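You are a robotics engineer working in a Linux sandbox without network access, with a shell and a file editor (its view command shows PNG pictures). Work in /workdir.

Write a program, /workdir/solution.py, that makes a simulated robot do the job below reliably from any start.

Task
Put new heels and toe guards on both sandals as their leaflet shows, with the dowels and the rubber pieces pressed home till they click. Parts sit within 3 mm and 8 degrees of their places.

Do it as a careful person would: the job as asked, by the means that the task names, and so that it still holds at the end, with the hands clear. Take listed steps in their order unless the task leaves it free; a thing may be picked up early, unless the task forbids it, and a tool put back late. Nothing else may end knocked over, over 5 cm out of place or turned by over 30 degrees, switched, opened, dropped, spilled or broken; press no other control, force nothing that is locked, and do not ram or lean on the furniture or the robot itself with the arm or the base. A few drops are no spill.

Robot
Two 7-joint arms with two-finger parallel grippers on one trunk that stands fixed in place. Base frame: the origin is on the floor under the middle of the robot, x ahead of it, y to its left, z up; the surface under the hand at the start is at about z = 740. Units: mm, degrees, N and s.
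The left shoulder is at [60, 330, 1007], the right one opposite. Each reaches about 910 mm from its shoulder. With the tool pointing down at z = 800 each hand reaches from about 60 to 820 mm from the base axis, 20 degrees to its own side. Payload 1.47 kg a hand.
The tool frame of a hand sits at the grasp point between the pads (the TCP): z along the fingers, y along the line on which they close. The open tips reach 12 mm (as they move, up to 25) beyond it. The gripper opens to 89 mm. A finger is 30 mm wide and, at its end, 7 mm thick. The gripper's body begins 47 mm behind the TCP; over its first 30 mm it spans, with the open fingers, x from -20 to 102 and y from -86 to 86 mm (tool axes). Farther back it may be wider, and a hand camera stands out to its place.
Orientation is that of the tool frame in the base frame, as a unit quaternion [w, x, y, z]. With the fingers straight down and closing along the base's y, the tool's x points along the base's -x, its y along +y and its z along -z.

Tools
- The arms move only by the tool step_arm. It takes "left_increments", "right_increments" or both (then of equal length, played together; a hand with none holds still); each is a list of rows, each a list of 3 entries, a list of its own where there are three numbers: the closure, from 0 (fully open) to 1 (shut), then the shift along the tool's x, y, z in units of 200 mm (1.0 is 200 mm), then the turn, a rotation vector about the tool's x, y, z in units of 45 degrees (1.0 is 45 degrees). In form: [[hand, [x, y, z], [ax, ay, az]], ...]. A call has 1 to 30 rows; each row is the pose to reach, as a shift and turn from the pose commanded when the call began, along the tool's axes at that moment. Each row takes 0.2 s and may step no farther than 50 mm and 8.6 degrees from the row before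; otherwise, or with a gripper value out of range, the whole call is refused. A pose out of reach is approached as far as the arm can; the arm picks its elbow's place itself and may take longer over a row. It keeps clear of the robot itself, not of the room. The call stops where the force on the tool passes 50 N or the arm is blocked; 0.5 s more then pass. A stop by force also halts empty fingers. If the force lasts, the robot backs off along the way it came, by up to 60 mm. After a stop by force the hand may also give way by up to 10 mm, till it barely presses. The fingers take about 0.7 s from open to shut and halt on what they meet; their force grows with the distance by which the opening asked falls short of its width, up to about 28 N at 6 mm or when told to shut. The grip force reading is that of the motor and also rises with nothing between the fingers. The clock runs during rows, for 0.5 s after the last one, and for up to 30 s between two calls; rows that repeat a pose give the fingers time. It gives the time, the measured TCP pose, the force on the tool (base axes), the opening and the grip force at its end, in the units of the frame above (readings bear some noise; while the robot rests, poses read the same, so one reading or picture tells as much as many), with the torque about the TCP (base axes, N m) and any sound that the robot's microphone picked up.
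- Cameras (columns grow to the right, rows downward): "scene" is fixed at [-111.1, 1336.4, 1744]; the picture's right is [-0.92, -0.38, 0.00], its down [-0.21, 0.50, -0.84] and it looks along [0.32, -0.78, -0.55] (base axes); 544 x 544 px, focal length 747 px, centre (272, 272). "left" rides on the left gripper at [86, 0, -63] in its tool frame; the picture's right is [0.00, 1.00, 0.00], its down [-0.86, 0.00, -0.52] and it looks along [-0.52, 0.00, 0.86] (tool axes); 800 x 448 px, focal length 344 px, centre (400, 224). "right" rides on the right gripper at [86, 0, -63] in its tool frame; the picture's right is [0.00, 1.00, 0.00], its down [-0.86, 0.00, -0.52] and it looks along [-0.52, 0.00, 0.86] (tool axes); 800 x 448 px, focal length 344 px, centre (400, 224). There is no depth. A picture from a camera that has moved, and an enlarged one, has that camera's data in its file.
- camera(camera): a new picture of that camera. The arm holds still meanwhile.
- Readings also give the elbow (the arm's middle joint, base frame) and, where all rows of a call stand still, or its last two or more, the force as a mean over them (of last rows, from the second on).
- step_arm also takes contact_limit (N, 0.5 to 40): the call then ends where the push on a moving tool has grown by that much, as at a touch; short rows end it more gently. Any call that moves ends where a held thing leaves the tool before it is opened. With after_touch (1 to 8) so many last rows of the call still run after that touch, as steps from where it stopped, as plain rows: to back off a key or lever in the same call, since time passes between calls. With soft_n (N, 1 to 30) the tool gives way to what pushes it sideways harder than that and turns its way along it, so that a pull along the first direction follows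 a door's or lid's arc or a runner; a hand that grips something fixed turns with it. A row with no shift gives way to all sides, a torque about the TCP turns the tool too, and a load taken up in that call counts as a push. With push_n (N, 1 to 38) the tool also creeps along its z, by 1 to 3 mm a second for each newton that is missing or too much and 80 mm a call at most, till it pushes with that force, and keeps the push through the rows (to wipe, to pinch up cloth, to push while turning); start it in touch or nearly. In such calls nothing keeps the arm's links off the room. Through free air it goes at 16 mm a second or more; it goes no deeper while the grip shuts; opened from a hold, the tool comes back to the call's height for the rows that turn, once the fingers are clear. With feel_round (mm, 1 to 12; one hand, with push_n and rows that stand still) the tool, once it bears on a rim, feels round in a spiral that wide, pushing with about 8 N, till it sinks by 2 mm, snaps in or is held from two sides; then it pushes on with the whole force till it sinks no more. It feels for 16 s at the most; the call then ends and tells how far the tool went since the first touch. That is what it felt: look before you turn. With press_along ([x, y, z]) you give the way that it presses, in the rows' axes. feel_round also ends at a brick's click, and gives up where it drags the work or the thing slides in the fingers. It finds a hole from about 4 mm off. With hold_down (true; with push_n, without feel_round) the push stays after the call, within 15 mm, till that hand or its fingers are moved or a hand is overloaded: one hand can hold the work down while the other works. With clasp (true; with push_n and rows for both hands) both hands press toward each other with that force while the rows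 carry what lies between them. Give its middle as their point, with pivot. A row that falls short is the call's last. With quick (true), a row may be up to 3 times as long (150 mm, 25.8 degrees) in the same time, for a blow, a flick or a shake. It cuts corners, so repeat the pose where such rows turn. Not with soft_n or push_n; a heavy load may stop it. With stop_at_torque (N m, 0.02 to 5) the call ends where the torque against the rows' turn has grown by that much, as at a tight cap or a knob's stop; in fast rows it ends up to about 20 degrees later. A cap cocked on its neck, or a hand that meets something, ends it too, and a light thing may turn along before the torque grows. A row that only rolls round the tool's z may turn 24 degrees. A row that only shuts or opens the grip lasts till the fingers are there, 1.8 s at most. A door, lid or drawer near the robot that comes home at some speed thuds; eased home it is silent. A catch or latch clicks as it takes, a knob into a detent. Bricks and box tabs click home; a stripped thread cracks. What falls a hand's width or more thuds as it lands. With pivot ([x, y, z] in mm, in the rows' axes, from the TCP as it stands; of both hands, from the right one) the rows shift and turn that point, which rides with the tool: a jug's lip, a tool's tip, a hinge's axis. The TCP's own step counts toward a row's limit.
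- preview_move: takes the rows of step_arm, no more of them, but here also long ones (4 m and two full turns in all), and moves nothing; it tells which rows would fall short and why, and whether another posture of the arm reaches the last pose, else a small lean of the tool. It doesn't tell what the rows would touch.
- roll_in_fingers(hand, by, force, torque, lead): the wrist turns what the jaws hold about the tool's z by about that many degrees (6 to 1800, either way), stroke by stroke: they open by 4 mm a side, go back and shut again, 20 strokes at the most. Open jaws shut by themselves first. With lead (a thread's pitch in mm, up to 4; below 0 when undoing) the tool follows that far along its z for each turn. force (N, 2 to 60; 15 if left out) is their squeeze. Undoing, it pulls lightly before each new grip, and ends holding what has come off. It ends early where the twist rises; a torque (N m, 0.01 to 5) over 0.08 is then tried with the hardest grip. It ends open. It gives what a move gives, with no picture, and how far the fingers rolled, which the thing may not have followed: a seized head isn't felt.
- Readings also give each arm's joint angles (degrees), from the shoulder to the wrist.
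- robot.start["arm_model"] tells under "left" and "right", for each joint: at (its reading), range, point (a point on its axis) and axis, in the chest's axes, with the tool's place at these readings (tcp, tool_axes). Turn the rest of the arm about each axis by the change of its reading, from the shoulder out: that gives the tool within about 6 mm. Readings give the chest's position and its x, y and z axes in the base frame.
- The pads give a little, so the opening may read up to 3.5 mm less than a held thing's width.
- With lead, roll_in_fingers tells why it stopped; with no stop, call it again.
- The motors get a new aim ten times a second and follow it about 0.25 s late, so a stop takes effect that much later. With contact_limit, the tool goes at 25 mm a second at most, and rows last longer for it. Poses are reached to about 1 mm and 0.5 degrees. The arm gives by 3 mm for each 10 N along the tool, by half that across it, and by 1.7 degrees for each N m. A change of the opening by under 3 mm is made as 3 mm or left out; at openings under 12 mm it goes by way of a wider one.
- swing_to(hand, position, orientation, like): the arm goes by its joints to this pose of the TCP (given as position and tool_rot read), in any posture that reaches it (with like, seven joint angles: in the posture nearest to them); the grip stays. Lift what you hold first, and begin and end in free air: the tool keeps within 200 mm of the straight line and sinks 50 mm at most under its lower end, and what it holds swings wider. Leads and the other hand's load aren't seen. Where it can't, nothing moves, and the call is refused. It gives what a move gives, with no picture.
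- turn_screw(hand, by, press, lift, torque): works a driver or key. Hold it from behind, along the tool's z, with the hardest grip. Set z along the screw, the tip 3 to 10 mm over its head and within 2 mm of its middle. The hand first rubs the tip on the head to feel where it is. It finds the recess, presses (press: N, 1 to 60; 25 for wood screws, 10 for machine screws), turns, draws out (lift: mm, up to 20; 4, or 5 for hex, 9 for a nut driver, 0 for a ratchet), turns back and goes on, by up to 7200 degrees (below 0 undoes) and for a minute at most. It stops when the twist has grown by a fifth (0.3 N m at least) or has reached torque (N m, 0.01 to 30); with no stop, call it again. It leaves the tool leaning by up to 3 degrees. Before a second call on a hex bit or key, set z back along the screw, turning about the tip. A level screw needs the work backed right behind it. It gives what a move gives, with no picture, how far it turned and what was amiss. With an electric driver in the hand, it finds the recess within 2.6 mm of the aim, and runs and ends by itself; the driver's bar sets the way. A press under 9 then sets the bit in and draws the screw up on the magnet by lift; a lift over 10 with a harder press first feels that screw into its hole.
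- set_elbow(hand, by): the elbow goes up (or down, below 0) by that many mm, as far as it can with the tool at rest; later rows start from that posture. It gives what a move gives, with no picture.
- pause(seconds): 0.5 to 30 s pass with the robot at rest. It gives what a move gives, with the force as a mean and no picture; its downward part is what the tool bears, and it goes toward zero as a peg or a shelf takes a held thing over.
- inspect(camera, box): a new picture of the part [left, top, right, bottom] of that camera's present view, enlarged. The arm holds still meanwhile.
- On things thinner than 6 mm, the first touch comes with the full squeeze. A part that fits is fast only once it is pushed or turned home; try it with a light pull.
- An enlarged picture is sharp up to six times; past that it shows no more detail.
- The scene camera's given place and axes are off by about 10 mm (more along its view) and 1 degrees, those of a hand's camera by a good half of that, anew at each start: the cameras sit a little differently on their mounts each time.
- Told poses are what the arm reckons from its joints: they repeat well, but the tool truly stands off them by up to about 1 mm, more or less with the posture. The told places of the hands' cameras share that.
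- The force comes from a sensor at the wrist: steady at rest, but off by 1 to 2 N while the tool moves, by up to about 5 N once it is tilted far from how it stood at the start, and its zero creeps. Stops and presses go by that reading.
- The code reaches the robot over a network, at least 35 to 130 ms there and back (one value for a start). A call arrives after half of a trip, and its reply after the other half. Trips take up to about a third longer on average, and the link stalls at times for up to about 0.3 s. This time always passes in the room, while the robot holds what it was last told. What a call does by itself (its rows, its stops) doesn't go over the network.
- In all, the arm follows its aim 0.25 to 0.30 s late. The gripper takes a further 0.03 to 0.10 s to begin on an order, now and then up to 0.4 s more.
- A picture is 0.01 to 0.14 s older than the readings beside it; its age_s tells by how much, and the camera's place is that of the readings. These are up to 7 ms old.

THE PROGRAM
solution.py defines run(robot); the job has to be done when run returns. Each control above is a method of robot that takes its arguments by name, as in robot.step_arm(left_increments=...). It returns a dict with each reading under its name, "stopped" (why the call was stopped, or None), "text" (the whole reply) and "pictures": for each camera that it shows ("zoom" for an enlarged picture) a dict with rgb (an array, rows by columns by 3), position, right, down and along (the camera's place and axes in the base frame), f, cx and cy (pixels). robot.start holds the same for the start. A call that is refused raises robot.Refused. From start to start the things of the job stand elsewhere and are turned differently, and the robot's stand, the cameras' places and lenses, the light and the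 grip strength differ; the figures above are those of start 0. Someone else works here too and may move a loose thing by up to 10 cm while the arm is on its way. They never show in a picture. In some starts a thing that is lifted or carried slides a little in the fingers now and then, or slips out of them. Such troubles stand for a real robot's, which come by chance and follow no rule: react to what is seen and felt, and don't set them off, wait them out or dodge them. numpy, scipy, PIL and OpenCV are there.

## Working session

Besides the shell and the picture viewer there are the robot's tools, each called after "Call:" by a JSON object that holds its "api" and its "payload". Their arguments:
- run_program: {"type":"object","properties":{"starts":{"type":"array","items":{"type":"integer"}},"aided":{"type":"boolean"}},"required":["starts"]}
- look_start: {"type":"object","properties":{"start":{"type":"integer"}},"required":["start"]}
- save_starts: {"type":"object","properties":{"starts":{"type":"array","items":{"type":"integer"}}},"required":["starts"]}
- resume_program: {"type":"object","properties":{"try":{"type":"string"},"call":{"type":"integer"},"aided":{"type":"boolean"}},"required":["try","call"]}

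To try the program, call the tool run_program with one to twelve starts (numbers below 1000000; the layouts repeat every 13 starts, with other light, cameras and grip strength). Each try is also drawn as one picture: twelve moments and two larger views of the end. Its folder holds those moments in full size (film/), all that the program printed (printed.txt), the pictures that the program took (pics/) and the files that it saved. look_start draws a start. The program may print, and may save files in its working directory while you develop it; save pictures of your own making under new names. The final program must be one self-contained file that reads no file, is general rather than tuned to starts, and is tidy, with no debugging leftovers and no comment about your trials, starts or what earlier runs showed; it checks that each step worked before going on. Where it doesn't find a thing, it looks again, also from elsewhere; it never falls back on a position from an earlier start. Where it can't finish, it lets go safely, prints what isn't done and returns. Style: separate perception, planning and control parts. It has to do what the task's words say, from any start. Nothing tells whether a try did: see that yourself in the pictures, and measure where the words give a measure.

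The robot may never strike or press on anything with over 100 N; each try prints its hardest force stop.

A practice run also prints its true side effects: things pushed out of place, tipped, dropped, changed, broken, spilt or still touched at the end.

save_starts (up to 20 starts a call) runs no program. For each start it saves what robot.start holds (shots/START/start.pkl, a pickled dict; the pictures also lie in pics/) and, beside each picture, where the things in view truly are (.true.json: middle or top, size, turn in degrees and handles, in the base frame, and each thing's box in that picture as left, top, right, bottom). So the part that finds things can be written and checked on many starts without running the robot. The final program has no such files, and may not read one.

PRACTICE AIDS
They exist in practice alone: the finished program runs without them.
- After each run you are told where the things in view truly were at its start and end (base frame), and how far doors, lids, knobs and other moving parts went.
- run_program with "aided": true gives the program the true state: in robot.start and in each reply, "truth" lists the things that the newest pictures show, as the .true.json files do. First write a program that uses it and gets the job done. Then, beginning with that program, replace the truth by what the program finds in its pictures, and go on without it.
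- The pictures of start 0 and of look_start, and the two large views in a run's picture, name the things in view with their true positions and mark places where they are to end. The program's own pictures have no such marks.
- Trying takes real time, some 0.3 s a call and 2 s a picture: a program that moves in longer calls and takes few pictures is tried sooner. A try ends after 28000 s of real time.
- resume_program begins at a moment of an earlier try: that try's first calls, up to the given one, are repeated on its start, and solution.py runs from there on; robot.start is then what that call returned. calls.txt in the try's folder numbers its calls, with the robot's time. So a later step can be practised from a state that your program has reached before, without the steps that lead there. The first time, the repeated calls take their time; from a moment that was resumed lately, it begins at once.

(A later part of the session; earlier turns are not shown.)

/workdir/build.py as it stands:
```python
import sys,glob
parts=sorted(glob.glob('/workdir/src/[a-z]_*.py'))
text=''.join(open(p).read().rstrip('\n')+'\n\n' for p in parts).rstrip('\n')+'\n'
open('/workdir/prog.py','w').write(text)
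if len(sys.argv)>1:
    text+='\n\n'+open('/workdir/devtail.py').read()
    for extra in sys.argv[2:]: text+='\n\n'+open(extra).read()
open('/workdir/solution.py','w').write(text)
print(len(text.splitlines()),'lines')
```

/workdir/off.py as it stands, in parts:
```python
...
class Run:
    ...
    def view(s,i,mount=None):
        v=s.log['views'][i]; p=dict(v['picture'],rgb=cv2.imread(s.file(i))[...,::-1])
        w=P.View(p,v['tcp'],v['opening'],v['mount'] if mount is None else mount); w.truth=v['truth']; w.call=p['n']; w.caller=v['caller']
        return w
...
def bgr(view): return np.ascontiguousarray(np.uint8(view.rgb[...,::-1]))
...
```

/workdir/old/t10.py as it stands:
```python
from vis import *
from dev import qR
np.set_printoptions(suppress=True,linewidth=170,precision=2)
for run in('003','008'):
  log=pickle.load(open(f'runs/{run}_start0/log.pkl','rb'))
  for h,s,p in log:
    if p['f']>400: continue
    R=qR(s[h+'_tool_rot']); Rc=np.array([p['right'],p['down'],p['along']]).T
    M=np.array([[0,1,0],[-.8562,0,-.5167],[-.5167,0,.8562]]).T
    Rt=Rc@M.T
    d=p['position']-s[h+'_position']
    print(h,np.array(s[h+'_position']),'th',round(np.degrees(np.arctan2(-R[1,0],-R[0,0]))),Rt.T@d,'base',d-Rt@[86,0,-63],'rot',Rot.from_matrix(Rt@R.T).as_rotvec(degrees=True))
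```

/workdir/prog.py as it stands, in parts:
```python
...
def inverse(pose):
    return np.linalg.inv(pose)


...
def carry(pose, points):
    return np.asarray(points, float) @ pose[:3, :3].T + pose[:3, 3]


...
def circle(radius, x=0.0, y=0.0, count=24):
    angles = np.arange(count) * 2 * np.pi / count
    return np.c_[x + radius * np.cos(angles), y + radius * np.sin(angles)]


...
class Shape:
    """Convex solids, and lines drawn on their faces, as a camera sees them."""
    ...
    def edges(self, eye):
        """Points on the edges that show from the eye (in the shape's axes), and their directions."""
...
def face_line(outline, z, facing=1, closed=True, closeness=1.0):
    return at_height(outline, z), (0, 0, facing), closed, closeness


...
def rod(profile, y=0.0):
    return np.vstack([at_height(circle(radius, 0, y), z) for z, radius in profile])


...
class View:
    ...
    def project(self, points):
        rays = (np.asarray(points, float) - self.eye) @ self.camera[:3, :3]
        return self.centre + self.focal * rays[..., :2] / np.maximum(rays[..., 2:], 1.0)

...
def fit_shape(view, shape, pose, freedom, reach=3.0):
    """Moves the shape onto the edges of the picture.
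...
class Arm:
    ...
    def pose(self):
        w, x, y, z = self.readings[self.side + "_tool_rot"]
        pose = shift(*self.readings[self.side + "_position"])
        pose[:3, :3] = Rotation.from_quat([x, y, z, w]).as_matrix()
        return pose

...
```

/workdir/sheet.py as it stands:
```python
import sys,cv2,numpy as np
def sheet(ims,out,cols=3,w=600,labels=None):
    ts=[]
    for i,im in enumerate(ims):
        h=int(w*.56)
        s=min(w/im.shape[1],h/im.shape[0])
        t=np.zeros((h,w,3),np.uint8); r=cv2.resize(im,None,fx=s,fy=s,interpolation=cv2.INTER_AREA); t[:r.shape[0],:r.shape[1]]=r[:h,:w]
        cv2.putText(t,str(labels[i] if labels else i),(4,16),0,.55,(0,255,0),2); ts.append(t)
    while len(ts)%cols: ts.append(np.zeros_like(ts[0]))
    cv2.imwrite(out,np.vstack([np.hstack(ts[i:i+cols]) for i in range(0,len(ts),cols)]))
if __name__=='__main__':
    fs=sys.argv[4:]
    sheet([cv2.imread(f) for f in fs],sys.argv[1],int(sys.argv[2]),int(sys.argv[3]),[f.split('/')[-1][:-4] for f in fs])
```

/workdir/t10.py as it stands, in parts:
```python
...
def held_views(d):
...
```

View /workdir/start0/pics/000_scene.png

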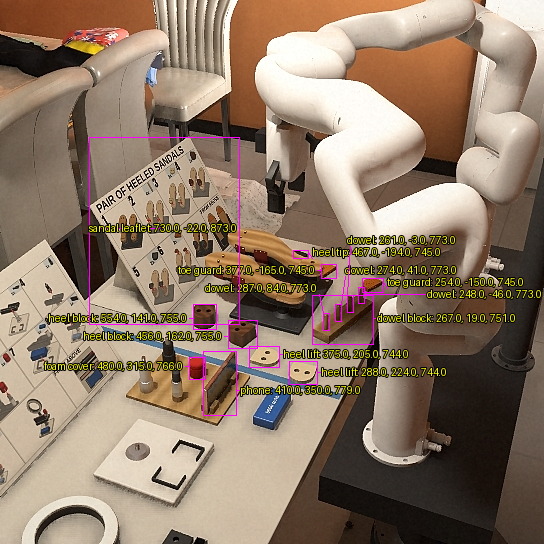

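```bash
cd /workdir; cat off.py vw.py t10.py t11.py; cat tr.sh nt.sh; ls runs ex; ls runs/015_start6 | head -20; nproc; free -g
```

```text
"""offline helpers"""
import pickle,glob,cv2,sys,numpy as np
sys.path.insert(0,'/workdir')
import prog as P
from sheet import sheet
np.set_printoptions(precision=2,suppress=True,linewidth=200)
class Run:
    def __init__(s,d):
        s.d=d=glob.glob(f'/workdir/runs/{d}')[0]; s.log=pickle.load(open(d+'/log.pkl','rb'))
        fs=[f for f in glob.glob(d+'/pics/*.png') if not f.split('/')[-1].startswith('000')]
        fs.sort(key=lambda f:int(f.split('/')[-1].split('_')[0]))
        s.fs=fs[len(fs)-s.log['pictures']:]; s.n=len(s.log['views'])
    def file(s,i):
        p=s.log['views'][i]['picture']
        return s.fs[p['k']-1] if p['k'] else f"{s.d}/pics/000_{p['name']}.png"
    def view(s,i,mount=None):
        v=s.log['views'][i]; p=dict(v['picture'],rgb=cv2.imread(s.file(i))[...,::-1])
        w=P.View(p,v['tcp'],v['opening'],v['mount'] if mount is None else mount); w.truth=v['truth']; w.call=p['n']; w.caller=v['caller']
        return w
    def overlay(s,i,last=4,minsup=0):
        im=cv2.imread(s.file(i)); fits=[f for f in s.log['fits'] if f['view']==i and f['support']>=minsup][-last:]
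        for f in fits:
            c=(0,255,0) if f['support']>.5 else (0,0,255)
            dots(im,f['px'],c)
            if len(f['px']): cv2.putText(im,'%.2f'%f['support'],tuple(int(x) for x in f['px'].min(0)),0,.5,c,1)
        return im
def dots(im,px,c=(0,255,0)):
    for u,v in px:
        if abs(u)<5000 and abs(v)<5000: cv2.circle(im,(int(round(u*8)),int(round(v*8))),7,c,-1,cv2.LINE_AA,3)
def draw(im,view,shape,pose,c=(0,255,0)):
    w=P.carry(pose,shape.edges(P.carry(P.inverse(pose),view.eye))[0]); dots(im,view.project(w[view.shows(w)]),c)
def bgr(view): return np.ascontiguousarray(np.uint8(view.rgb[...,::-1]))
def six(p): return np.r_[P.place_of(p),P.rotation_vector(p)]
"""vw.py run [caller-substring or indices] -> sheet of overlays in /tmp/o.png"""
from off import *
r=Run(sys.argv[1])
if len(sys.argv)==2:
    for i,v in enumerate(r.log['views']): print(i,v['picture']['n'],v['picture']['name'],v['caller'][-3:-1],end=' | ')
    sys.exit()
ids=[]
for a in sys.argv[2].split(','):
    ids+= [int(a)] if a.lstrip('-').isdigit() else [i for i,v in enumerate(r.log['views']) if a in v['caller']]
last=int(sys.argv[3]) if len(sys.argv)>3 else 3
cols=int(sys.argv[4]) if len(sys.argv)>4 else 2
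ims=[r.overlay(i%r.n,last) if last else cv2.imread(r.file(i%r.n)) for i in ids]
sheet(ims,'/tmp/o.png',min(cols,len(ims)),800 if cols<=2 else 1600//cols,[str(i) for i in ids])
from off import *
import re
K={k.name:k for k in (P.DOWEL,)+P.FLAT_KINDS}
def held_views(d):
    r=Run(d); txt=open(r.d+'/trace.txt').read().split('\n'); kind=None; at={}
    for l in txt:
        m=re.match(r'PLAN ([a-z ]+?) -?\d',l)
        if m: kind=K[m.group(1)]
        m=re.match(r'   #(\d+) camera',l)
        if m: at[int(m.group(1))]=kind
    for i,v in enumerate(r.log['views']):
        if 'enter' in v['caller'] or 'set_on' in v['caller']:
            k=at[v['picture']['n']]; f=[f for f in r.log['fits'] if f['view']==i][0]
            yield r,i,k,f['start']
if __name__=='__main__':
  for d in sys.argv[1:]:
    for r,i,k,start in held_views(d):
        c=P.carry(start,k.shape.middle); T=[t for t in r.log['views'][i]['truth'] if t['name']==k.name]
        if not T: print(d,i,k.name,'none'); continue
        t=min(T,key=lambda t:np.linalg.norm(t['centre']-c)); e=t['centre']-c
        if np.linalg.norm(e)>1.9 or 1<t['tilt']<179: print(d,i,k.name,e.round(1),'tilt',t['tilt'])
from t10 import *
from collections import defaultdict
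R=defaultdict(list)
for d in ['014_start0']+[f'015_start{s}' for s in range(1,7)]:
    seen=set()
    for r,i,k,start in held_views(d):
        if i-1 in seen: seen.add(i); continue
        seen.add(i)
        c=P.carry(start,k.shape.middle); T=[t for t in r.log['views'][i]['truth'] if t['name']==k.name]
        t=min(T,key=lambda t:np.linalg.norm(t['centre']-c)); e=t['centre']-c
        if np.linalg.norm(e)>2.5: continue
        v=r.view(i); f=P.fit_shape(v,k.shape,start,(3,3,3,1,1,3),reach=2.5); f=P.fit_shape(v,k.shape,f.pose,(3,3,3,1,1,3),reach=1.5)
        Rt=v.tool[:3,:3].T
        R[k.name].append(np.r_[Rt@e,Rt@(P.carry(f.pose,k.shape.middle)-c),f.support])
for k,a in R.items(): a=np.array(a); print(k,len(a),'truth',a[:,:3].mean(0),'fit',np.median(a[:,3:6],0),'sd',a[:,3:6].std(0),'sup',a[:,6].mean().round(2))
#!/bin/bash
# tr.sh run from to
awk -v a="#$2 " -v b="#$3 " 'index($0,a){f=1} f{print} index($0,b){exit}' /workdir/runs/$1/trace.txt | sed -e "s/'stopped in row \([0-9]*\).*force on the tool changed[^']*'/touch \1/" -e 's/np.float64//' -e 's/array//' -e 's/^ *//' -e "s/ {'camera.*//" | cut -c1-${4:-170}
#!/bin/bash
grep -v '^   #' /workdir/runs/$1/trace.txt | grep -E "$2" | sed -e 's/np.float64//' -e 's/array//' -e 's/\(\.[0-9][0-9]\)[0-9]*/\1/g' -e 's/, / /g' | cut -c1-${3:-150}
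ex:
e1.py

runs:
002_start0
003_start0
004_start0
005_start0
006_start0
007_start0
008_start0
009_start0
010_start0
010_start10
011_start1
011_start10
011_start11
011_start3
011_start4
011_start6
011_start7
011_start8
012_start0
013_start0
014_start0
015_start1
015_start2
015_start3
015_start4
015_start5
015_start6
016_start5
calls.txt
film
film.png
log.pkl
pics
printed.txt
solution.py
trace.txt
2
               total        used        free      shared  buff/cache   available
Mem:               3           0           3           0           0           3
Swap:              0           0           0
```

```bash
cd /workdir; python3 build.py >/dev/null; cat > t13.py <<'EOF'
from t10 import *
from sheet import sheet
ims=[];lab=[]
want=sys.argv[2].split(',')
for d in sys.argv[1].split(','):
    done=set()
    for r,i,k,start in held_views(d):
        if k.name not in want or k.name in done: continue
        done.add(k.name)
        v=r.view(i)
        c=P.carry(start,k.shape.middle); T=[t for t in r.log['views'][i]['truth'] if t['name']==k.name]
        t=min(T,key=lambda t:np.linalg.norm(t['centre']-c)); e=t['centre']-c
        print(d,i,k.name,e.round(2),t)
        pts=P.carry(start,k.shape.edges(P.carry(P.inverse(start),v.eye))[0]); px=v.project(pts)
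        lo=np.maximum((px.min(0)-20).astype(int),0); hi=(px.max(0)+20).astype(int)
        im=bgr(v)[lo[1]:hi[1],lo[0]:hi[0]]; s=760/max(im.shape[:2])
        im=cv2.resize(im,None,fx=s,fy=s,interpolation=cv2.INTER_CUBIC)
        for u in (px-lo+0.5)*s-0.5: cv2.circle(im,tuple(int(x) for x in u),2,(0,255,0),-1)
        pad=np.zeros((780,780,3),np.uint8); pad[:im.shape[0],:im.shape[1]]=im
        ims.append(pad); lab.append(d+' '+k.name)
sheet(ims,'/tmp/o.png',2,780,lab)
EOF
python3 t13.py 015_start1,015_start3 "heel tip,toe guard"
```

```text
015_start1 41 heel tip [0.42 0.   0.52] {'name': 'heel tip', 'centre': [480.0, 95.0, 889.0], 'size': [47.0, 50.0, 10.0], 'yaw': -90.0, 'tilt': 0, 'foot_top_z': [884.0, 895.0]}
015_start1 47 toe guard [ 0.31 -0.62  0.41] {'name': 'toe guard', 'centre': [661.0, 94.0, 889.0], 'size': [52.0, 33.0, 10.0], 'yaw': -90.0, 'tilt': 0, 'foot_top_z': [884.0, 895.0]}
015_start3 44 heel tip [-1.19  0.65 -0.52] {'name': 'heel tip', 'centre': [377.0, 6.0, 889.0], 'size': [47.0, 50.0, 10.0], 'yaw': -91.0, 'tilt': 0, 'foot_top_z': [884.0, 895.0]}
015_start3 50 toe guard [-0.51  0.42  0.48] {'name': 'toe guard', 'centre': [559.0, 95.0, 889.0], 'size': [52.0, 33.0, 10.0], 'yaw': -90.0, 'tilt': 1, 'foot_top_z': [883.0, 894.0]}
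```

View /tmp/o.png

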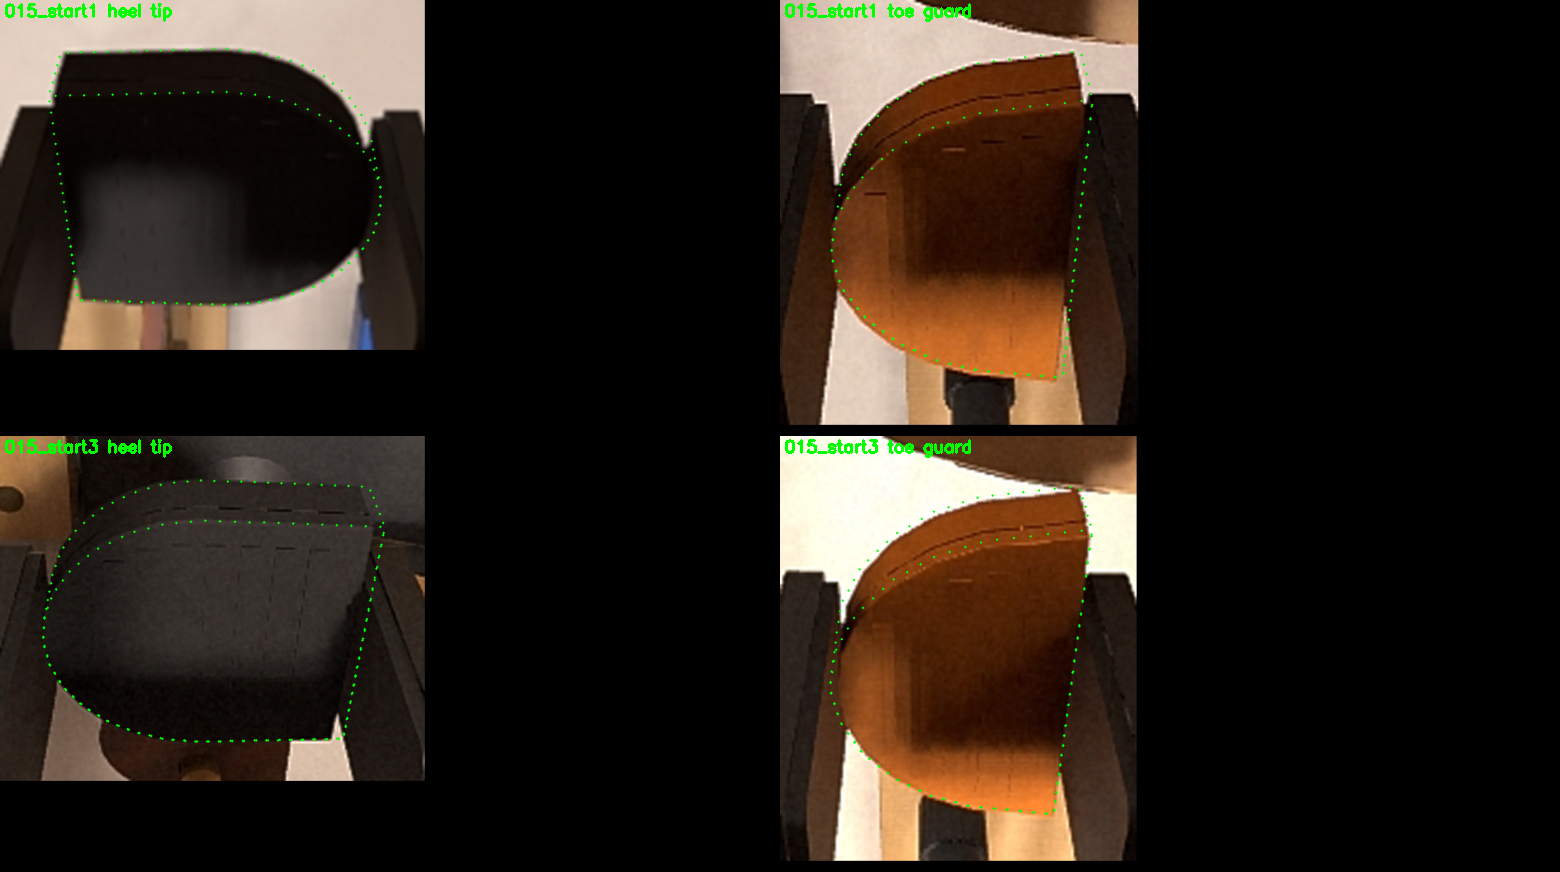

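```bash
cd /workdir; python3 t10.py 014_start0 015_start1 015_start2 015_start3 015_start4 015_start5 015_start6; for s in 1 2 3 4 5 6; do ./nt.sh 015_start$s "CAL"; done; grep -h "w " runs/015_start1/trace.txt | awk '{for(i=1;i<=NF;i++) if($i=="w") print $(i+1)}' | uniq | tr '\n' ' '
```

```text
014_start0 19 dowel [1.  0.5 2.3] tilt 0
015_start2 47 heel tip [-1.1 -1.4  3.4] tilt 3
015_start3 22 dowel [-0.4 -0.7  2.2] tilt 1
015_start3 23 dowel [-0.6 -1.1  1.7] tilt 2
015_start4 55 heel block [-0.9 -0.2 -2.3] tilt 1
015_start4 61 heel tip [-0.5 -0.2  0.2] tilt 2
015_start4 62 heel tip [-1.  -0.1  0.6] tilt 2
015_start5 38 heel block [-1.4 -0.7 -2.8] tilt 0
015_start6 54 heel lift [-6.5  0.4 13.4] tilt 175
015_start6 65 heel block [-0.9 -1.1 -4.7] tilt 1
015_start6 72 heel tip [ 0.4 -1.7  1.3] tilt 1
015_start6 73 heel tip [-0.6 -1.8  1.7] tilt 2
015_start6 74 heel tip [-0.7 -2.8  2.1] tilt 2
015_start6 75 heel tip [-0.5 -2.5  2.8] tilt 2
015_start6 76 heel tip [-0.6 -2.8  2.2] tilt 2
CAL right [4 4 4 4 4 4] [1.55 -2.98 -13.63 -0.28 0.14 -0.56] [479.85 -9.87 814.48 0.0 0.0 -0.14] 0.1
CAL left [4 4 4 4 4 4] [-0.54 3.99 3.81 0.16 -0.17 0.29] [479.78 -9.76 814.99 0.0 0.0 -0.23] 0.11
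CAL right [4 4 4 4 4 4] [0.67 3.91 13.13 0.23 -0.09 0.07] [480.43 -10.94 814.53 0.0 0.0 -0.2] 0.15
CAL left [4 4 4 4 4 4] [0.03 -4.68 -4.57 0.51 0.07 -0.45] [479.73 -10.11 815.23 0.0 0.0 -0.03] 0.1
CAL right [4 4 4 4 4 4] [-4.83 4.67 -0.32 -0.53 -0.12 -0.36] [379.79 -10.16 815.32 0.0 0.0 0.02] 0.11
CAL left [4 4 4 4 4 4] [1.52 3.55 6.37 0.44 -0.23 0.27] [380.16 -10.42 814.49 0.0 0.0 0.02] 0.07
CAL right [3 4 4 4 4 3] [1.71 -1.55 -10.08 -0.03 -0.09 0.05] [380.25 40.22 814.53 0.0 0.0 -0.23] 0.1
CAL left [4 4 4 4 4 4] [2.76 -2.14 5.05 -0.37 -0.12 0.01] [380.3 39.9 815.55 0.0 0.0 -0.14] 0.09
CAL right [4 4 4 4 4 4] [6.5 -0.41 3.26 0.09 0.31 0.48] [379.82 -9.13 815.03 0.0 0.0 -0.07] 0.15
CAL left [4 4 4 4 4 4] [-1.97 1.4 -1.43 -0.09 0.28 0.44] [379.88 -10.26 814.91 0.0 0.0 -0.04] 0.06
CAL right [4 4 4 4 4 4] [4.82 -5.91 -2.14 0.39 -0.49 0.38] [380.01 -110.11 815.09 0.0 0.0 0.03] 0.14
CAL left [4 4 4 4 4 4] [1.26 -2.8 -13.8 0.1 -0.06 -0.09] [379.84 -110.14 814.84 0.0 0.0 0.08] 0.1
88.8 25.6 10.0 19.6 25.6 10.0 19.6 25.6 10.0 19.6 25.6 10.0 19.6 71.6 55.6 65.6 68.8 52.4 62.4 71.2 52.8 62.8 71.6 52.8 62.4 62.8 66.0 47.6 49.2 49.6 59.6 65.6 47.6 49.2 59.6 48.4 48.8 48.4 31.6 32.8 43.2 48.8 31.6 32.8 43.2 
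```

```bash
cd /workdir; cat > t14.py <<'EOF'
from t10 import *
from collections import defaultdict
import copy
def scaled(shape,S,c):
    s=copy.copy(shape); f=lambda p:(p-c)*S+c
    s.solids=[f(x) for x in shape.solids]; s.lines=[(f(p),d,n) for p,d,n in shape.lines]; s.corners=f(shape.corners); return s
data=[]
for d in ['014_start0']+[f'015_start{s}' for s in range(1,7)]:
    seen=set()
    for r,i,k,start in held_views(d):
        if i-1 in seen: seen.add(i); continue
        seen.add(i)
        c=P.carry(start,k.shape.middle); T=[t for t in r.log['views'][i]['truth'] if t['name']==k.name]
        t=min(T,key=lambda t:np.linalg.norm(t['centre']-c)); e=t['centre']-c
        if np.linalg.norm(e)>2.5: continue
        data.append((d,r.view(i),k,start,c,e))
for name,Ss in (('dowel',[(1,1,1),(.97,.97,1),(.95,.95,1)]),('heel tip',[(1,1,1),(.965,1,1),(.98,.98,1),(.965,.98,1)]),('toe guard',[(1,1,1),(.97,1,1),(.98,.98,1),(.97,.98,1)]),('heel lift',[(1,1,1)]),('heel block',[(1,1,1)])):
  for S in Ss:
    a=[]
    for d,v,k,start,c,e in data:
        if k.name!=name: continue
        sh=scaled(k.shape,np.array(S),k.shape.middle)
        f=P.fit_shape(v,sh,start,(3,3,3,1,1,3),reach=2.5); f=P.fit_shape(v,sh,f.pose,(3,3,3,1,1,3),reach=1.5)
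        Rt=v.tool[:3,:3].T
        a.append(np.r_[Rt@e,Rt@(P.carry(f.pose,k.shape.middle)-c),f.support,v.opening])
    a=np.array(a); print(name,S,len(a),'truth',a[:,:3].mean(0),'fit',np.median(a[:,3:6],0),'sd',a[:,3:6].std(0),'sup',a[:,6].mean().round(2),'open',a[:,7].min(),a[:,7].max())
EOF
python3 t14.py; python3 t13.py 015_start1,015_start4,015_start6,015_start3 "dowel"
```

```text
dowel (1, 1, 1) 22 truth [-0.12 -0.19  0.02] fit [-1.24 -0.25  1.5 ] sd [1.2  0.31 1.11] sup 0.82 open 9.6 10.1
dowel (0.97, 0.97, 1) 22 truth [-0.12 -0.19  0.02] fit [-0.14 -0.16  0.24] sd [1.39 0.3  1.35] sup 0.79 open 9.6 10.1
dowel (0.95, 0.95, 1) 22 truth [-0.12 -0.19  0.02] fit [ 0.31 -0.2  -0.11] sd [1.44 0.3  1.49] sup 0.79 open 9.6 10.1
heel tip (1, 1, 1) 11 truth [-0.01  0.24 -0.21] fit [-2.85 -0.17  2.34] sd [1.   0.58 0.8 ] sup 0.76 open 45.2 47.7
heel tip (0.965, 1, 1) 11 truth [-0.01  0.24 -0.21] fit [-0.14 -0.23 -0.12] sd [0.81 0.74 0.64] sup 0.83 open 45.2 47.7
heel tip (0.98, 0.98, 1) 11 truth [-0.01  0.24 -0.21] fit [-1.27 -0.2   0.79] sd [0.43 0.72 0.25] sup 0.76 open 45.2 47.7
heel tip (0.965, 0.98, 1) 11 truth [-0.01  0.24 -0.21] fit [ 0.08 -0.22 -0.26] sd [0.62 0.74 0.44] sup 0.81 open 45.2 47.7
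toe guard (1, 1, 1) 8 truth [ 0.02 -0.12 -0.48] fit [-1.94  0.03  1.59] sd [0.38 0.43 0.39] sup 0.82 open 31.5 31.6
toe guard (0.97, 1, 1) 8 truth [ 0.02 -0.12 -0.48] fit [-0.12 -0.03 -0.36] sd [0.42 0.45 0.39] sup 0.87 open 31.5 31.6
toe guard (0.98, 0.98, 1) 8 truth [ 0.02 -0.12 -0.48] fit [-0.28  0.02  0.08] sd [0.39 0.45 0.38] sup 0.83 open 31.5 31.6
toe guard (0.97, 0.98, 1) 8 truth [ 0.02 -0.12 -0.48] fit [ 0.3  -0.01 -0.57] sd [0.37 0.45 0.37] sup 0.85 open 31.5 31.6
heel lift (1, 1, 1) 13 truth [-0.08  0.15  0.09] fit [ 0.08  0.05 -0.05] sd [0.29 0.48 0.14] sup 0.85 open 52.4 55.8
heel block (1, 1, 1) 12 truth [-0.22 -0.22  0.13] fit [ 0.19 -0.38 -0.02] sd [0.28 0.54 0.6 ] sup 0.89 open 49.6 52.9
015_start1 17 dowel [ 0.73 -0.07  0.11] {'name': 'dowel', 'centre': [481.0, 76.0, 907.0], 'size': [10.0, 10.0, 56.0], 'yaw': -90.0, 'tilt': 0, 'foot_top_z': [879.0, 935.0]}
015_start4 17 dowel [-0.63 -0.19 -0.66] {'name': 'dowel', 'centre': [380.0, 126.0, 907.0], 'size': [10.0, 10.0, 56.0], 'yaw': -90.0, 'tilt': 0, 'foot_top_z': [879.0, 935.0]}
015_start6 17 dowel [ 0.33 -0.2  -0.06] {'name': 'dowel', 'centre': [380.0, -24.0, 907.0], 'size': [10.0, 10.0, 56.0], 'yaw': -105.0, 'tilt': 0, 'foot_top_z': [879.0, 935.0]}
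015_start3 17 dowel [-0.86  0.23  0.6 ] {'name': 'dowel', 'centre': [379.0, 76.0, 907.0], 'size': [10.0, 10.0, 56.0], 'yaw': -135.0, 'tilt': 1, 'foot_top_z': [879.0, 935.0]}
```

View /tmp/o.png

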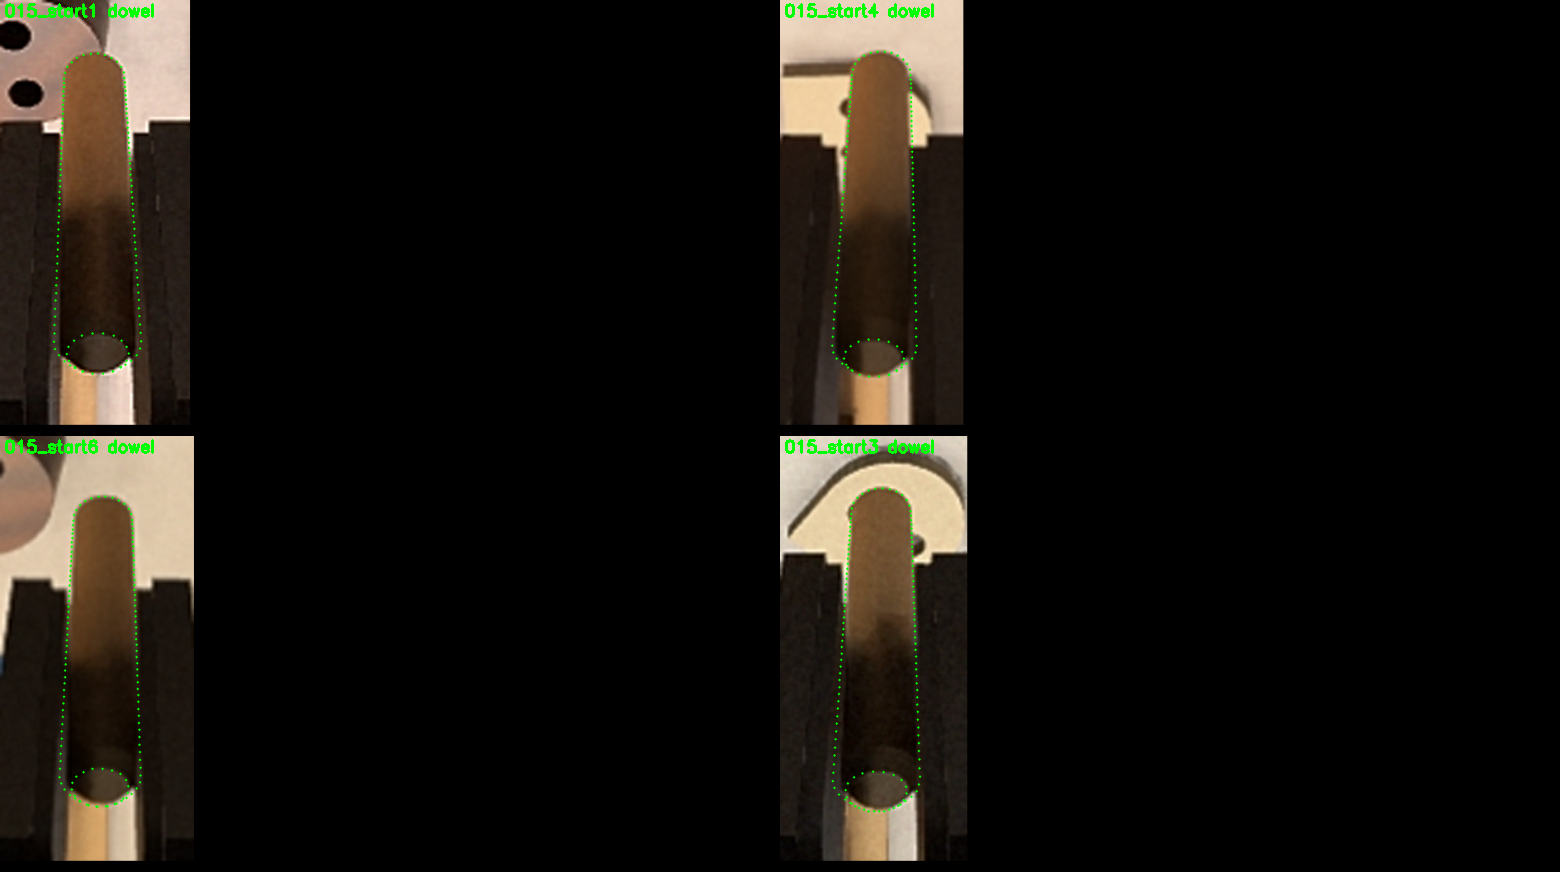

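```bash
cd /workdir; cat > t15.py <<'EOF'
from t10 import *
from sheet import sheet
ims=[];lab=[]
for d in ['014_start0','015_start1','015_start2','015_start3','015_start4','015_start6']:
    for r,i,k,start in held_views(d):
        v=r.view(i)
        pts=P.carry(start,k.shape.edges(P.carry(P.inverse(start),v.eye))[0]); px=v.project(pts)
        c=v.project(P.carry(start,(0,0,50)))
        lo=(c-(45,45)).astype(int); hi=lo+90
        im=bgr(v)[lo[1]:hi[1],lo[0]:hi[0]]; s=520/90
        im=np.uint8(255*np.clip(im/110.,0,1)**0.6)
        im=cv2.resize(im,None,fx=s,fy=s,interpolation=cv2.INTER_CUBIC)
        for u in (px-lo+0.5)*s-0.5: cv2.circle(im,tuple(int(x) for x in u),2,(0,255,0),-1)
        ims.append(im); lab.append(d); break
sheet(ims,'/tmp/o.png',3,520,lab)
EOF
python3 t15.py
```

```text
(no output)
```

View /tmp/o.png

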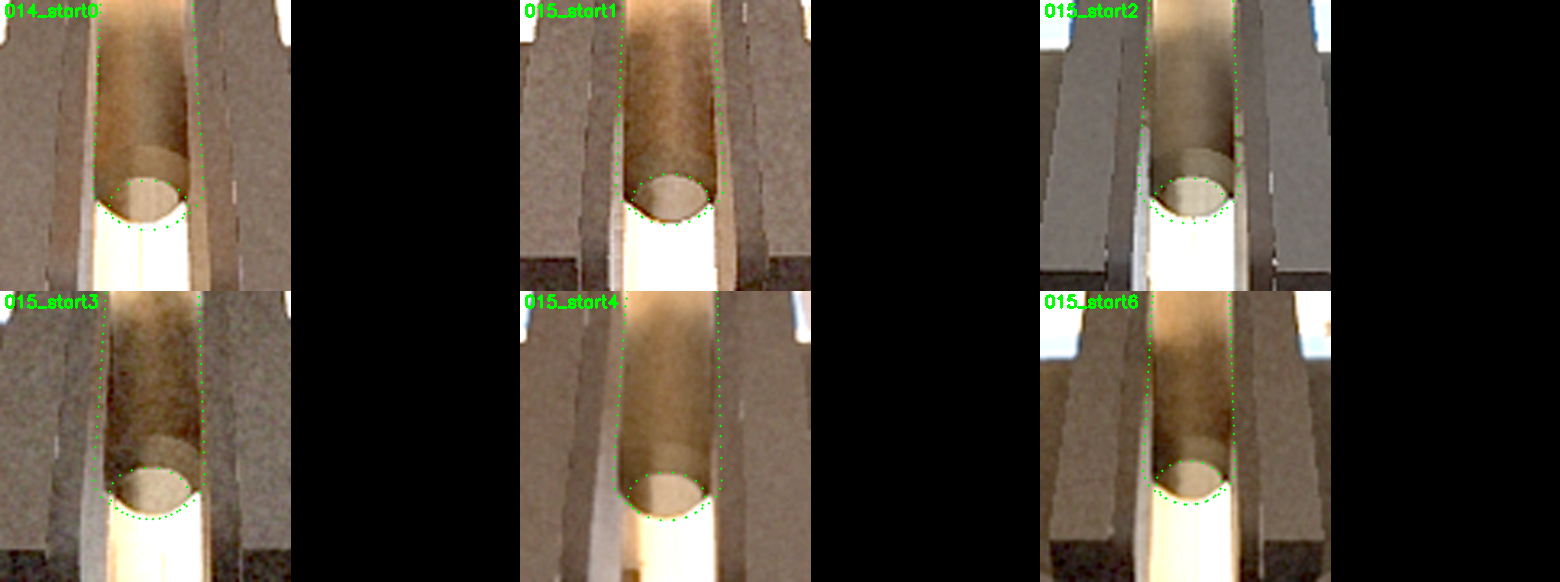

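```bash
cd /workdir; cat > prof.py <<'EOF'
import sys,re,numpy as np
kind=sys.argv[1]
for d in sys.argv[2:]:
    k=None;goal=None;out=''
    for l in open(f'/workdir/runs/{d}/trace.txt'):
        m=re.match(r'PLAN ([a-z ]+?) -?\d',l)
        if m: k=m.group(1)
        m=re.match(r'(GOAL|PRESS) \[([^\]]*)\]',l)
        if m and k==kind: goal=np.array(eval(m.group(2)))[:3]; out=d[4:]+' '+m.group(1)[0]; F0=Flast; continue
        m=re.match(r'   #(\d+) [lr] \d+ [\d.]+ \[([^\]]*)\] F \[([^\]]*)\] w ([\d.]+)',l)
        if m:
            p=np.array(eval(m.group(2))); F=np.array(eval(m.group(3))); Flast=F
            if goal is not None: out+=' %.1f/%.0f%s'%(p[2]-goal[2],F[2]-F0[2],'*' if 'heard' in l else '')
        elif goal is not None and l.startswith(('END','BLOCKED','TROUBLE')): print(out,l.split()[0]); goal=None
EOF
python3 prof.py dowel 015_start1 015_start3 015_start4 015_start6 | cut -c1-220; python3 prof.py "heel tip" 015_start1 015_start2 015_start4 015_start6 | cut -c1-220;  python3 prof.py "toe guard" 015_start1 015_start2 | cut -c1-220; python3 prof.py "heel block" 015_start1 015_start4 015_start6| cut -c1-220; python3 prof.py "heel lift" 015_start1 015_start6| cut -c1-220
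```

```text
start1 G 8.2/0 7.9/4 6.8/4 5.4/5 4.8/7 4.4/8 3.9/11 3.3/13 -0.8/10* -1.0/12 END
start1 G 8.4/0 7.9/3 7.3/4 5.5/5 4.7/8 4.3/9 3.5/12 -0.1/8* -0.8/10 END
start1 G 10.2/-0 9.8/1 8.6/3 8.1/4 6.2/4 5.9/5 5.3/8 4.5/10 4.1/12 3.8/13 -0.2/10* -0.4/13 END
start1 G 8.4/0 8.2/3 7.6/4 6.1/4 5.4/7 4.8/9 4.3/11 4.0/12 -0.1/9* -0.2/11 END
start3 G 9.7/-0 9.8/2 8.8/5 8.7/6 8.5/10 3.9/4 2.8/6 2.5/9 1.7/11 1.4/14 1.2/16 -0.1/17 -4.9/12* -4.9/15 END
start3 G 10.1/0 10.2/3 10.1/6 10.1/8 BLOCKED
start3 G 9.6/0 9.7/3 9.7/5 9.5/7 BLOCKED
start3 G 9.8/0 10.0/3 9.9/7 BLOCKED
start3 G 8.9/0 9.0/2 8.9/6 8.9/8 9.0/10 8.1/14 3.1/6 2.5/9 2.3/11 1.8/15 1.4/16 -4.0/10* -4.2/13 END
start3 G 10.4/0 9.3/-0 8.1/2 7.7/3 5.3/4 4.7/7 4.3/8 3.4/10 2.9/13 -0.7/8* -1.3/11 END
start3 G 9.6/0 10.0/2 7.9/3 7.0/4 5.5/5 4.7/7 4.2/9 3.8/10 3.4/12 -0.8/9* -1.0/12 END
start4 G 9.6/0 8.3/1 7.6/2 6.4/5 4.5/6 4.1/8 3.2/11 0.2/8 -1.4/9* -1.6/11 END
start4 G 8.5/-0 8.6/3 8.6/6 8.6/8 8.6/11 8.2/14 7.5/16 5.7/16 4.5/17 2.7/17 0.4/16 -0.7/17 -4.0/16 END
start6 G 8.7/0 8.7/2 8.6/6 8.6/8 8.6/11 8.5/14 8.2/16 7.2/18 5.4/18 3.7/19 1.7/19 0.8/20 -0.8/21 -7.4/15 END
start1 G 2.7/0 3.0/1 0.6/1 0.4/4 0.3/7 0.2/10 0.1/13 0.1/16 -0.1/17 -1.1/20* -1.1/21 END
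start1 G 0.7/0 0.5/4 0.3/8 0.3/12 0.2/14 0.1/16 -0.7/20* -0.8/22 END
start2 G 2.0/-0 0.6/1 0.4/5 0.3/7 0.2/9 0.2/12 0.1/16 -0.2/18 -0.9/19* -1.0/22 END
start2 G 1.5/2 -0.3/2 -0.4/6 -1.1/10 -1.4/12 -1.5/15 -2.4/16* -2.5/20 END
start4 G 8.8/-0 8.5/2 8.4/4 8.3/7 8.3/8 BLOCKED
start4 G 10.3/0 9.9/2 9.8/4 9.4/7 BLOCKED
start4 G 10.7/0 10.5/2 10.2/4 9.8/7 9.6/9 BLOCKED
start4 G 10.4/1 10.3/3 9.9/6 9.6/7 BLOCKED
start4 G 10.9/1 10.7/2 10.4/6 10.2/7 9.9/8 BLOCKED
start4 G 10.9/0 10.9/2 10.3/5 10.3/7 BLOCKED
start6 G 7.2/0 7.1/2 7.1/7 7.1/7 7.0/10 BLOCKED
start6 G 6.6/1 6.5/2 6.3/6 6.3/8 BLOCKED
start6 G 6.3/1 6.2/3 6.0/7 5.9/8 BLOCKED
start6 G 6.4/1 6.3/2 6.1/6 6.0/8 BLOCKED
start6 G 6.5/1 6.2/2 6.1/6 6.0/7 BLOCKED
start6 G 6.3/0 6.2/3 6.1/5 6.0/7 BLOCKED
start1 G 4.3/0 4.3/2 4.1/4 0.6/1 0.4/4 0.3/7 0.1/8 -0.3/10 -0.5/12 -1.7/13* -1.8/16 END
start1 G 1.0/1 0.9/4 0.9/6 0.8/9 0.7/12 0.6/14 0.6/17 -0.3/18* -0.3/21 END
start2 G 3.0/0 3.2/1 2.9/4 -0.4/3 -0.4/4 -0.8/6 -1.0/9 -1.3/11 -1.3/14 -2.9/14* -3.2/16 END
start2 G 5.0/1 5.0/2 0.4/-0 0.3/1 0.2/4 0.1/6 0.1/9 -0.0/12 -0.0/13 -0.1/17 -0.9/17* -1.0/21 END
start1 G 28.2/-0 0.3/1 0.3/4 0.3/7 0.3/10 END
start1 G 27.7/-0 0.4/1 0.3/3 0.3/7 0.3/9 END
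start4 G 28.2/-0 9.5/0 9.7/4 9.6/8 9.3/12 END
start4 G 27.9/0 0.1/1 0.1/4 0.1/8 0.1/11 END
start6 G 27.5/-0 7.5/0 7.5/4 7.5/8 7.5/11 END
start6 G 28.1/-0 -2.1/-0 -3.7/-1 END
start1 G 36.3/-0 0.6/1 0.4/3 0.3/7 0.3/10 END
start1 G 35.5/-0 0.4/0 0.4/3 0.4/6 0.3/10 END
start6 G 36.3/0 7.6/1 7.7/4 7.5/6 7.3/9 END
start6 G 35.1/-0 8.1/0 8.1/4 8.1/8 END
```

```bash
cd /workdir; cat > t16.py <<'EOF'
from t10 import *
import copy
data=[]
for d in ['014_start0']+[f'015_start{s}' for s in range(1,7)]:
    seen=set()
    for r,i,k,start in held_views(d):
        if i-1 in seen: seen.add(i); continue
        seen.add(i)
        c=P.carry(start,k.shape.middle); T=[t for t in r.log['views'][i]['truth'] if t['name']==k.name]
        t=min(T,key=lambda t:np.linalg.norm(t['centre']-c)); e=t['centre']-c
        if np.linalg.norm(e)>2.5 or k.name!='dowel': continue
        data.append((d,r.view(i),k,start,c,e))
for ch,re_,R,nar in [(1.5,3.5,5,0),(3,3.4,5,0),(3,3.4,5,2.5),(3,3.2,5,2.5),(2.5,3.4,5,2.5),(2,3.4,5,2.5),(3,3.5,5,2.5),(3.5,3.5,5,2.5),(3,3.5,4.9,2.5),(2,3.5,4.9,2.5),(3,3.5,4.8,2.5)]:
    sh=P.Shape([P.rod([(0,re_),(ch,R),(56-ch,R),(56,re_)])],[P.face_line(P.circle(re_),56,closeness=0.5)],spacing=1.2)
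    a=[]
    for d,v,k,start,c,e in data:
        v=copy.copy(v); v.opening-=nar
        f=P.fit_shape(v,sh,start,(3,3,3,1,1,0),reach=2.5); f=P.fit_shape(v,sh,f.pose,(3,3,3,1,1,0),reach=1.5)
        Rt=v.tool[:3,:3].T
        a.append(np.r_[Rt@e,Rt@(P.carry(f.pose,k.shape.middle)-c),f.support,(Rt@(f.pose[:3,2]-start[:3,2]))[0]*57])
    a=np.array(a); print(ch,re_,R,nar,'fit',np.median(a[:,3:6],0),'sd',a[:,3:6].std(0),'sup',a[:,6].mean().round(2),'tilt',a[:,7].mean().round(2),a[:,7].std().round(2))
EOF
python3 t16.py
```

```text
1.5 3.5 5 0 fit [-1.45 -0.23  1.63] sd [1.34 0.32 1.21] sup 0.8 tilt -1.21 0.78
3 3.4 5 0 fit [-0.17 -0.17  0.8 ] sd [1.14 0.32 1.01] sup 0.8 tilt -1.42 0.61
3 3.4 5 2.5 fit [ 0.06 -0.1   0.65] sd [0.73 0.32 0.65] sup 0.89 tilt -1.24 0.33
3 3.2 5 2.5 fit [ 1.82 -0.09 -1.27] sd [0.71 0.31 0.64] sup 0.88 tilt -0.07 0.33
2.5 3.4 5 2.5 fit [-0.19 -0.09  0.81] sd [0.7  0.32 0.62] sup 0.9 tilt -1.14 0.34
2 3.4 5 2.5 fit [-0.66 -0.09  1.1 ] sd [0.72 0.32 0.63] sup 0.89 tilt -1.02 0.33
3 3.5 5 2.5 fit [-0.81 -0.1   1.46] sd [0.74 0.32 0.63] sup 0.87 tilt -1.77 0.29
3.5 3.5 5 2.5 fit [-0.63 -0.1   1.37] sd [0.79 0.32 0.65] sup 0.86 tilt -1.87 0.28
3 3.5 4.9 2.5 fit [-0.44 -0.09  1.15] sd [0.74 0.32 0.63] sup 0.85 tilt -1.62 0.29
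2 3.5 4.9 2.5 fit [-1.04 -0.08  1.5 ] sd [0.67 0.33 0.57] sup 0.87 tilt -1.48 0.3
3 3.5 4.8 2.5 fit [-0.11 -0.09  0.72] sd [0.74 0.33 0.6 ] sup 0.81 tilt -1.53 0.28
```

```bash
cd /workdir; grep -n -B4 -A3 "left the tool\|leaves\|thud" runs/015_start6/trace.txt | cut -c1-260 | head -40; python3 - <<'EOF'
import pickle
L=pickle.load(open('/workdir/runs/015_start6/log.pkl','rb'))
for n,name,k,r in L['calls']:
    if r.get('stopped') and 'force on the tool changed' not in r['stopped']: print(n,r['stopped'])
print(L['calls'][40][3]['text'])
s=pickle.load(open('/workdir/shots/0/start.pkl','rb'))
print(s['arm_model']['left'])
for i in range(13):
    s=pickle.load(open(f'/workdir/shots/{i}/start.pkl','rb')); print(i,s['chest position'],s['left_joint angles'],s['right_joint angles'],s['left_position'],s['right_position'])
EOF
```

```text
74-   #55 l 1 114.7 [379.8, -46.9, 867.6] F [-0.2, 0.8, 20.6] w 9.6 j7 -36.1 
75-   #56 l 1 115.5 [380.1, -43.7, 861.0] F [0.4, 3.8, 15.4] w 9.6 j7 -36.0 
76-END False -7.42 15.4
77-   #57 l 4 116.9 [380.4, -46.1, 861.2] F [1.3, 0.8, 2.4] w 9.6 j7 -36.2 
78:   #58 l 1 117.9 [379.9, -46.6, 861.2] F [0.6, -0.1, 0.1] w 19.6 j7 -36.1 ['heard: thud']
79-   #59 l 5 119.5 [379.6, -46.3, 916.8] F [0.1, -0.4, 0.2] w 19.6 j7 -37.4 
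80-   #60 camera {'camera': 'left'}
81-INSPECT dowel [-0.53, -0.46, -0.24, -4.8, 3.79, -0.01] 0.32 [3.17, 4.23, 55.44]
--
247-   #142 l 1 345.6 [310.6, 53.4, 833.2] F [-0.1, -0.5, 0.0] w 72.0 j7 117.1 
248-   #143 l 15 349.1 [310.9, 53.0, 762.9] F [0.0, -0.3, 0.0] w 72.0 j7 123.7 
249-   #144 l 1 350.7 [310.9, 53.0, 763.0] F [-0.2, -0.5, 0.1] w 55.6 j7 123.7 
250-   #145 l 3 351.9 [311.0, 53.1, 788.1] F [0.4, -0.5, 0.0] w 55.6 j7 120.7 
251:   #146 l 22 353.6 [312.3, 51.9, 939.9] F [0.5, -0.3, -0.2] w 0.0 j7 110.0 ['heard: thud', 'stopped in row 6 (left hand): the held thing left the tool; the commanded pose is now the measured one']
252-TROUBLE it left the fingers
253-   #147 l 4 355.0 [312.3, 52.0, 980.0] F [-0.1, -0.5, -0.3] w 0.0 j7 109.6 
254-   #148 l 22 360.8 [375.8, -43.5, 1016.9] F [-0.4, 0.1, 0.6] w 88.8 j7 -34.2 
146 stopped in row 6 (left hand): the held thing left the tool; the commanded pose is now the measured one
taken
{'at': [68.35, -35.57, -27.45, 118.57, -15.58, 93.68, -135.62], 'range': [[-175.0, 175.0], [-116.0, 118.0], [-175.0, 175.0], [-3.0, 181.0], [-175.0, 175.0], [-95.0, 178.0], [-175.0, 175.0]], 'point': [[60.0, 330.0, 0.0], [60.0, 330.0, 0.0], [-2.9, 488.4, 238.3], [33.6, 462.1, 265.4], [288.9, 241.2, 362.0], [288.9, 241.2, 362.0], [343.2, 188.0, 265.0]], 'axis': [[0.0, 0.0, -1.0], [0.9294, 0.369, 0.0], [0.2146, -0.5407, -0.8134], [0.6864, 0.6759, -0.2682], [-0.7129, 0.6984, -0.0644], [0.6998, 0.7143, -0.0002], [-0.0001, 0.0003, 1.0]], 'slides': [False, False, False, False, False, False, False], 'tcp': [343.2, 187.9, 115.2], 'tool_axes': [[-1.0, 0.0005, -0.0001], [0.0005, 1.0, -0.0003], [0.0001, -0.0003, -1.0]]}
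0 [0.2, -0.1, 1007.0] [68.3, -35.6, -27.5, 118.6, -15.6, 93.7, -135.6] [45.3, -8.8, -16.1, 113.6, -2.5, 74.8, -150.0] [343.2, 187.9, 1122.0] [445.5, -125.9, 1042.8]
1 [-0.1, -0.1, 1007.0] [60.8, -24.2, -22.0, 115.6, -8.8, 87.0, -139.0] [62.7, -32.4, -24.6, 121.9, -12.9, 88.2, -138.0] [366.6, 137.3, 1106.0] [350.2, -175.3, 1097.7]
2 [0.0, -0.1, 1007.0] [62.3, -30.0, -24.1, 120.5, -11.8, 87.4, -138.3] [47.2, -18.0, -10.2, 119.0, -3.2, 78.7, -141.7] [355.3, 164.4, 1097.8] [377.5, -106.4, 1063.7]
3 [-0.2, 0.1, 1007.2] [60.4, -26.3, -21.8, 112.9, -9.5, 91.7, -139.7] [82.1, -25.9, -49.2, 120.9, -19.8, 77.5, -139.7] [359.7, 154.9, 1131.3] [427.9, -176.1, 1035.5]
4 [-0.1, 0.0, 1007.1] [79.1, -31.9, -44.1, 115.0, -21.7, 89.1, -140.1] [26.6, -4.2, 4.2, 108.1, 0.3, 76.1, -149.4] [412.8, 209.7, 1096.0] [453.4, -94.8, 1049.2]
5 [0.1, -0.1, 1006.9] [51.5, -32.4, -17.1, 118.5, -9.0, 92.7, -143.5] [81.7, -27.3, -48.7, 121.0, -20.5, 78.5, -139.5] [340.8, 192.5, 1127.2] [425.3, -181.3, 1039.6]
6 [0.0, -0.1, 1006.9] [37.1, -6.6, 4.7, 106.1, 0.5, 80.4, -138.3] [74.2, -41.1, -41.9, 124.1, -26.0, 88.9, -139.3] [390.5, 31.2, 1076.4] [390.3, -249.0, 1070.3]
7 [0.1, 0.2, 1006.9] [61.7, -39.1, -23.2, 118.6, -14.5, 98.0, -138.8] [35.8, -11.4, 2.9, 109.9, 0.5, 81.5, -141.4] [325.5, 217.5, 1139.7] [386.2, -66.0, 1083.7]
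8 [0.1, 0.0, 1007.1] [39.3, -16.6, -14.7, 121.3, -4.3, 74.8, -153.8] [78.5, -34.3, -44.6, 119.8, -23.4, 86.3, -139.2] [426.7, 178.6, 1040.1] [409.2, -216.0, 1073.0]
9 [0.0, 0.2, 1006.9] [60.7, -27.5, -22.4, 115.7, -10.1, 90.1, -139.3] [82.0, -28.9, -47.2, 116.7, -20.9, 84.2, -139.3] [358.6, 158.0, 1119.1] [422.2, -189.1, 1071.8]
10 [-0.1, 0.1, 1006.9] [51.0, -17.6, -12.9, 118.2, -4.1, 78.9, -140.6] [97.6, -41.6, -57.1, 112.9, -33.9, 92.3, -133.0] [378.2, 101.5, 1065.6] [442.6, -222.0, 1077.0]
11 [-0.1, -0.0, 1007.1] [84.9, -41.6, -44.7, 114.9, -28.1, 96.4, -135.1] [16.9, 2.1, 11.2, 101.0, -0.4, 77.0, -151.8] [397.5, 236.4, 1111.0] [493.3, -101.2, 1049.5]
12 [0.1, 0.2, 1007.0] [84.8, -39.7, -45.7, 115.4, -27.4, 94.2, -135.5] [83.0, -17.8, -49.0, 112.9, -13.6, 79.3, -142.1] [402.8, 228.4, 1102.6] [439.9, -143.4, 1060.4]
```

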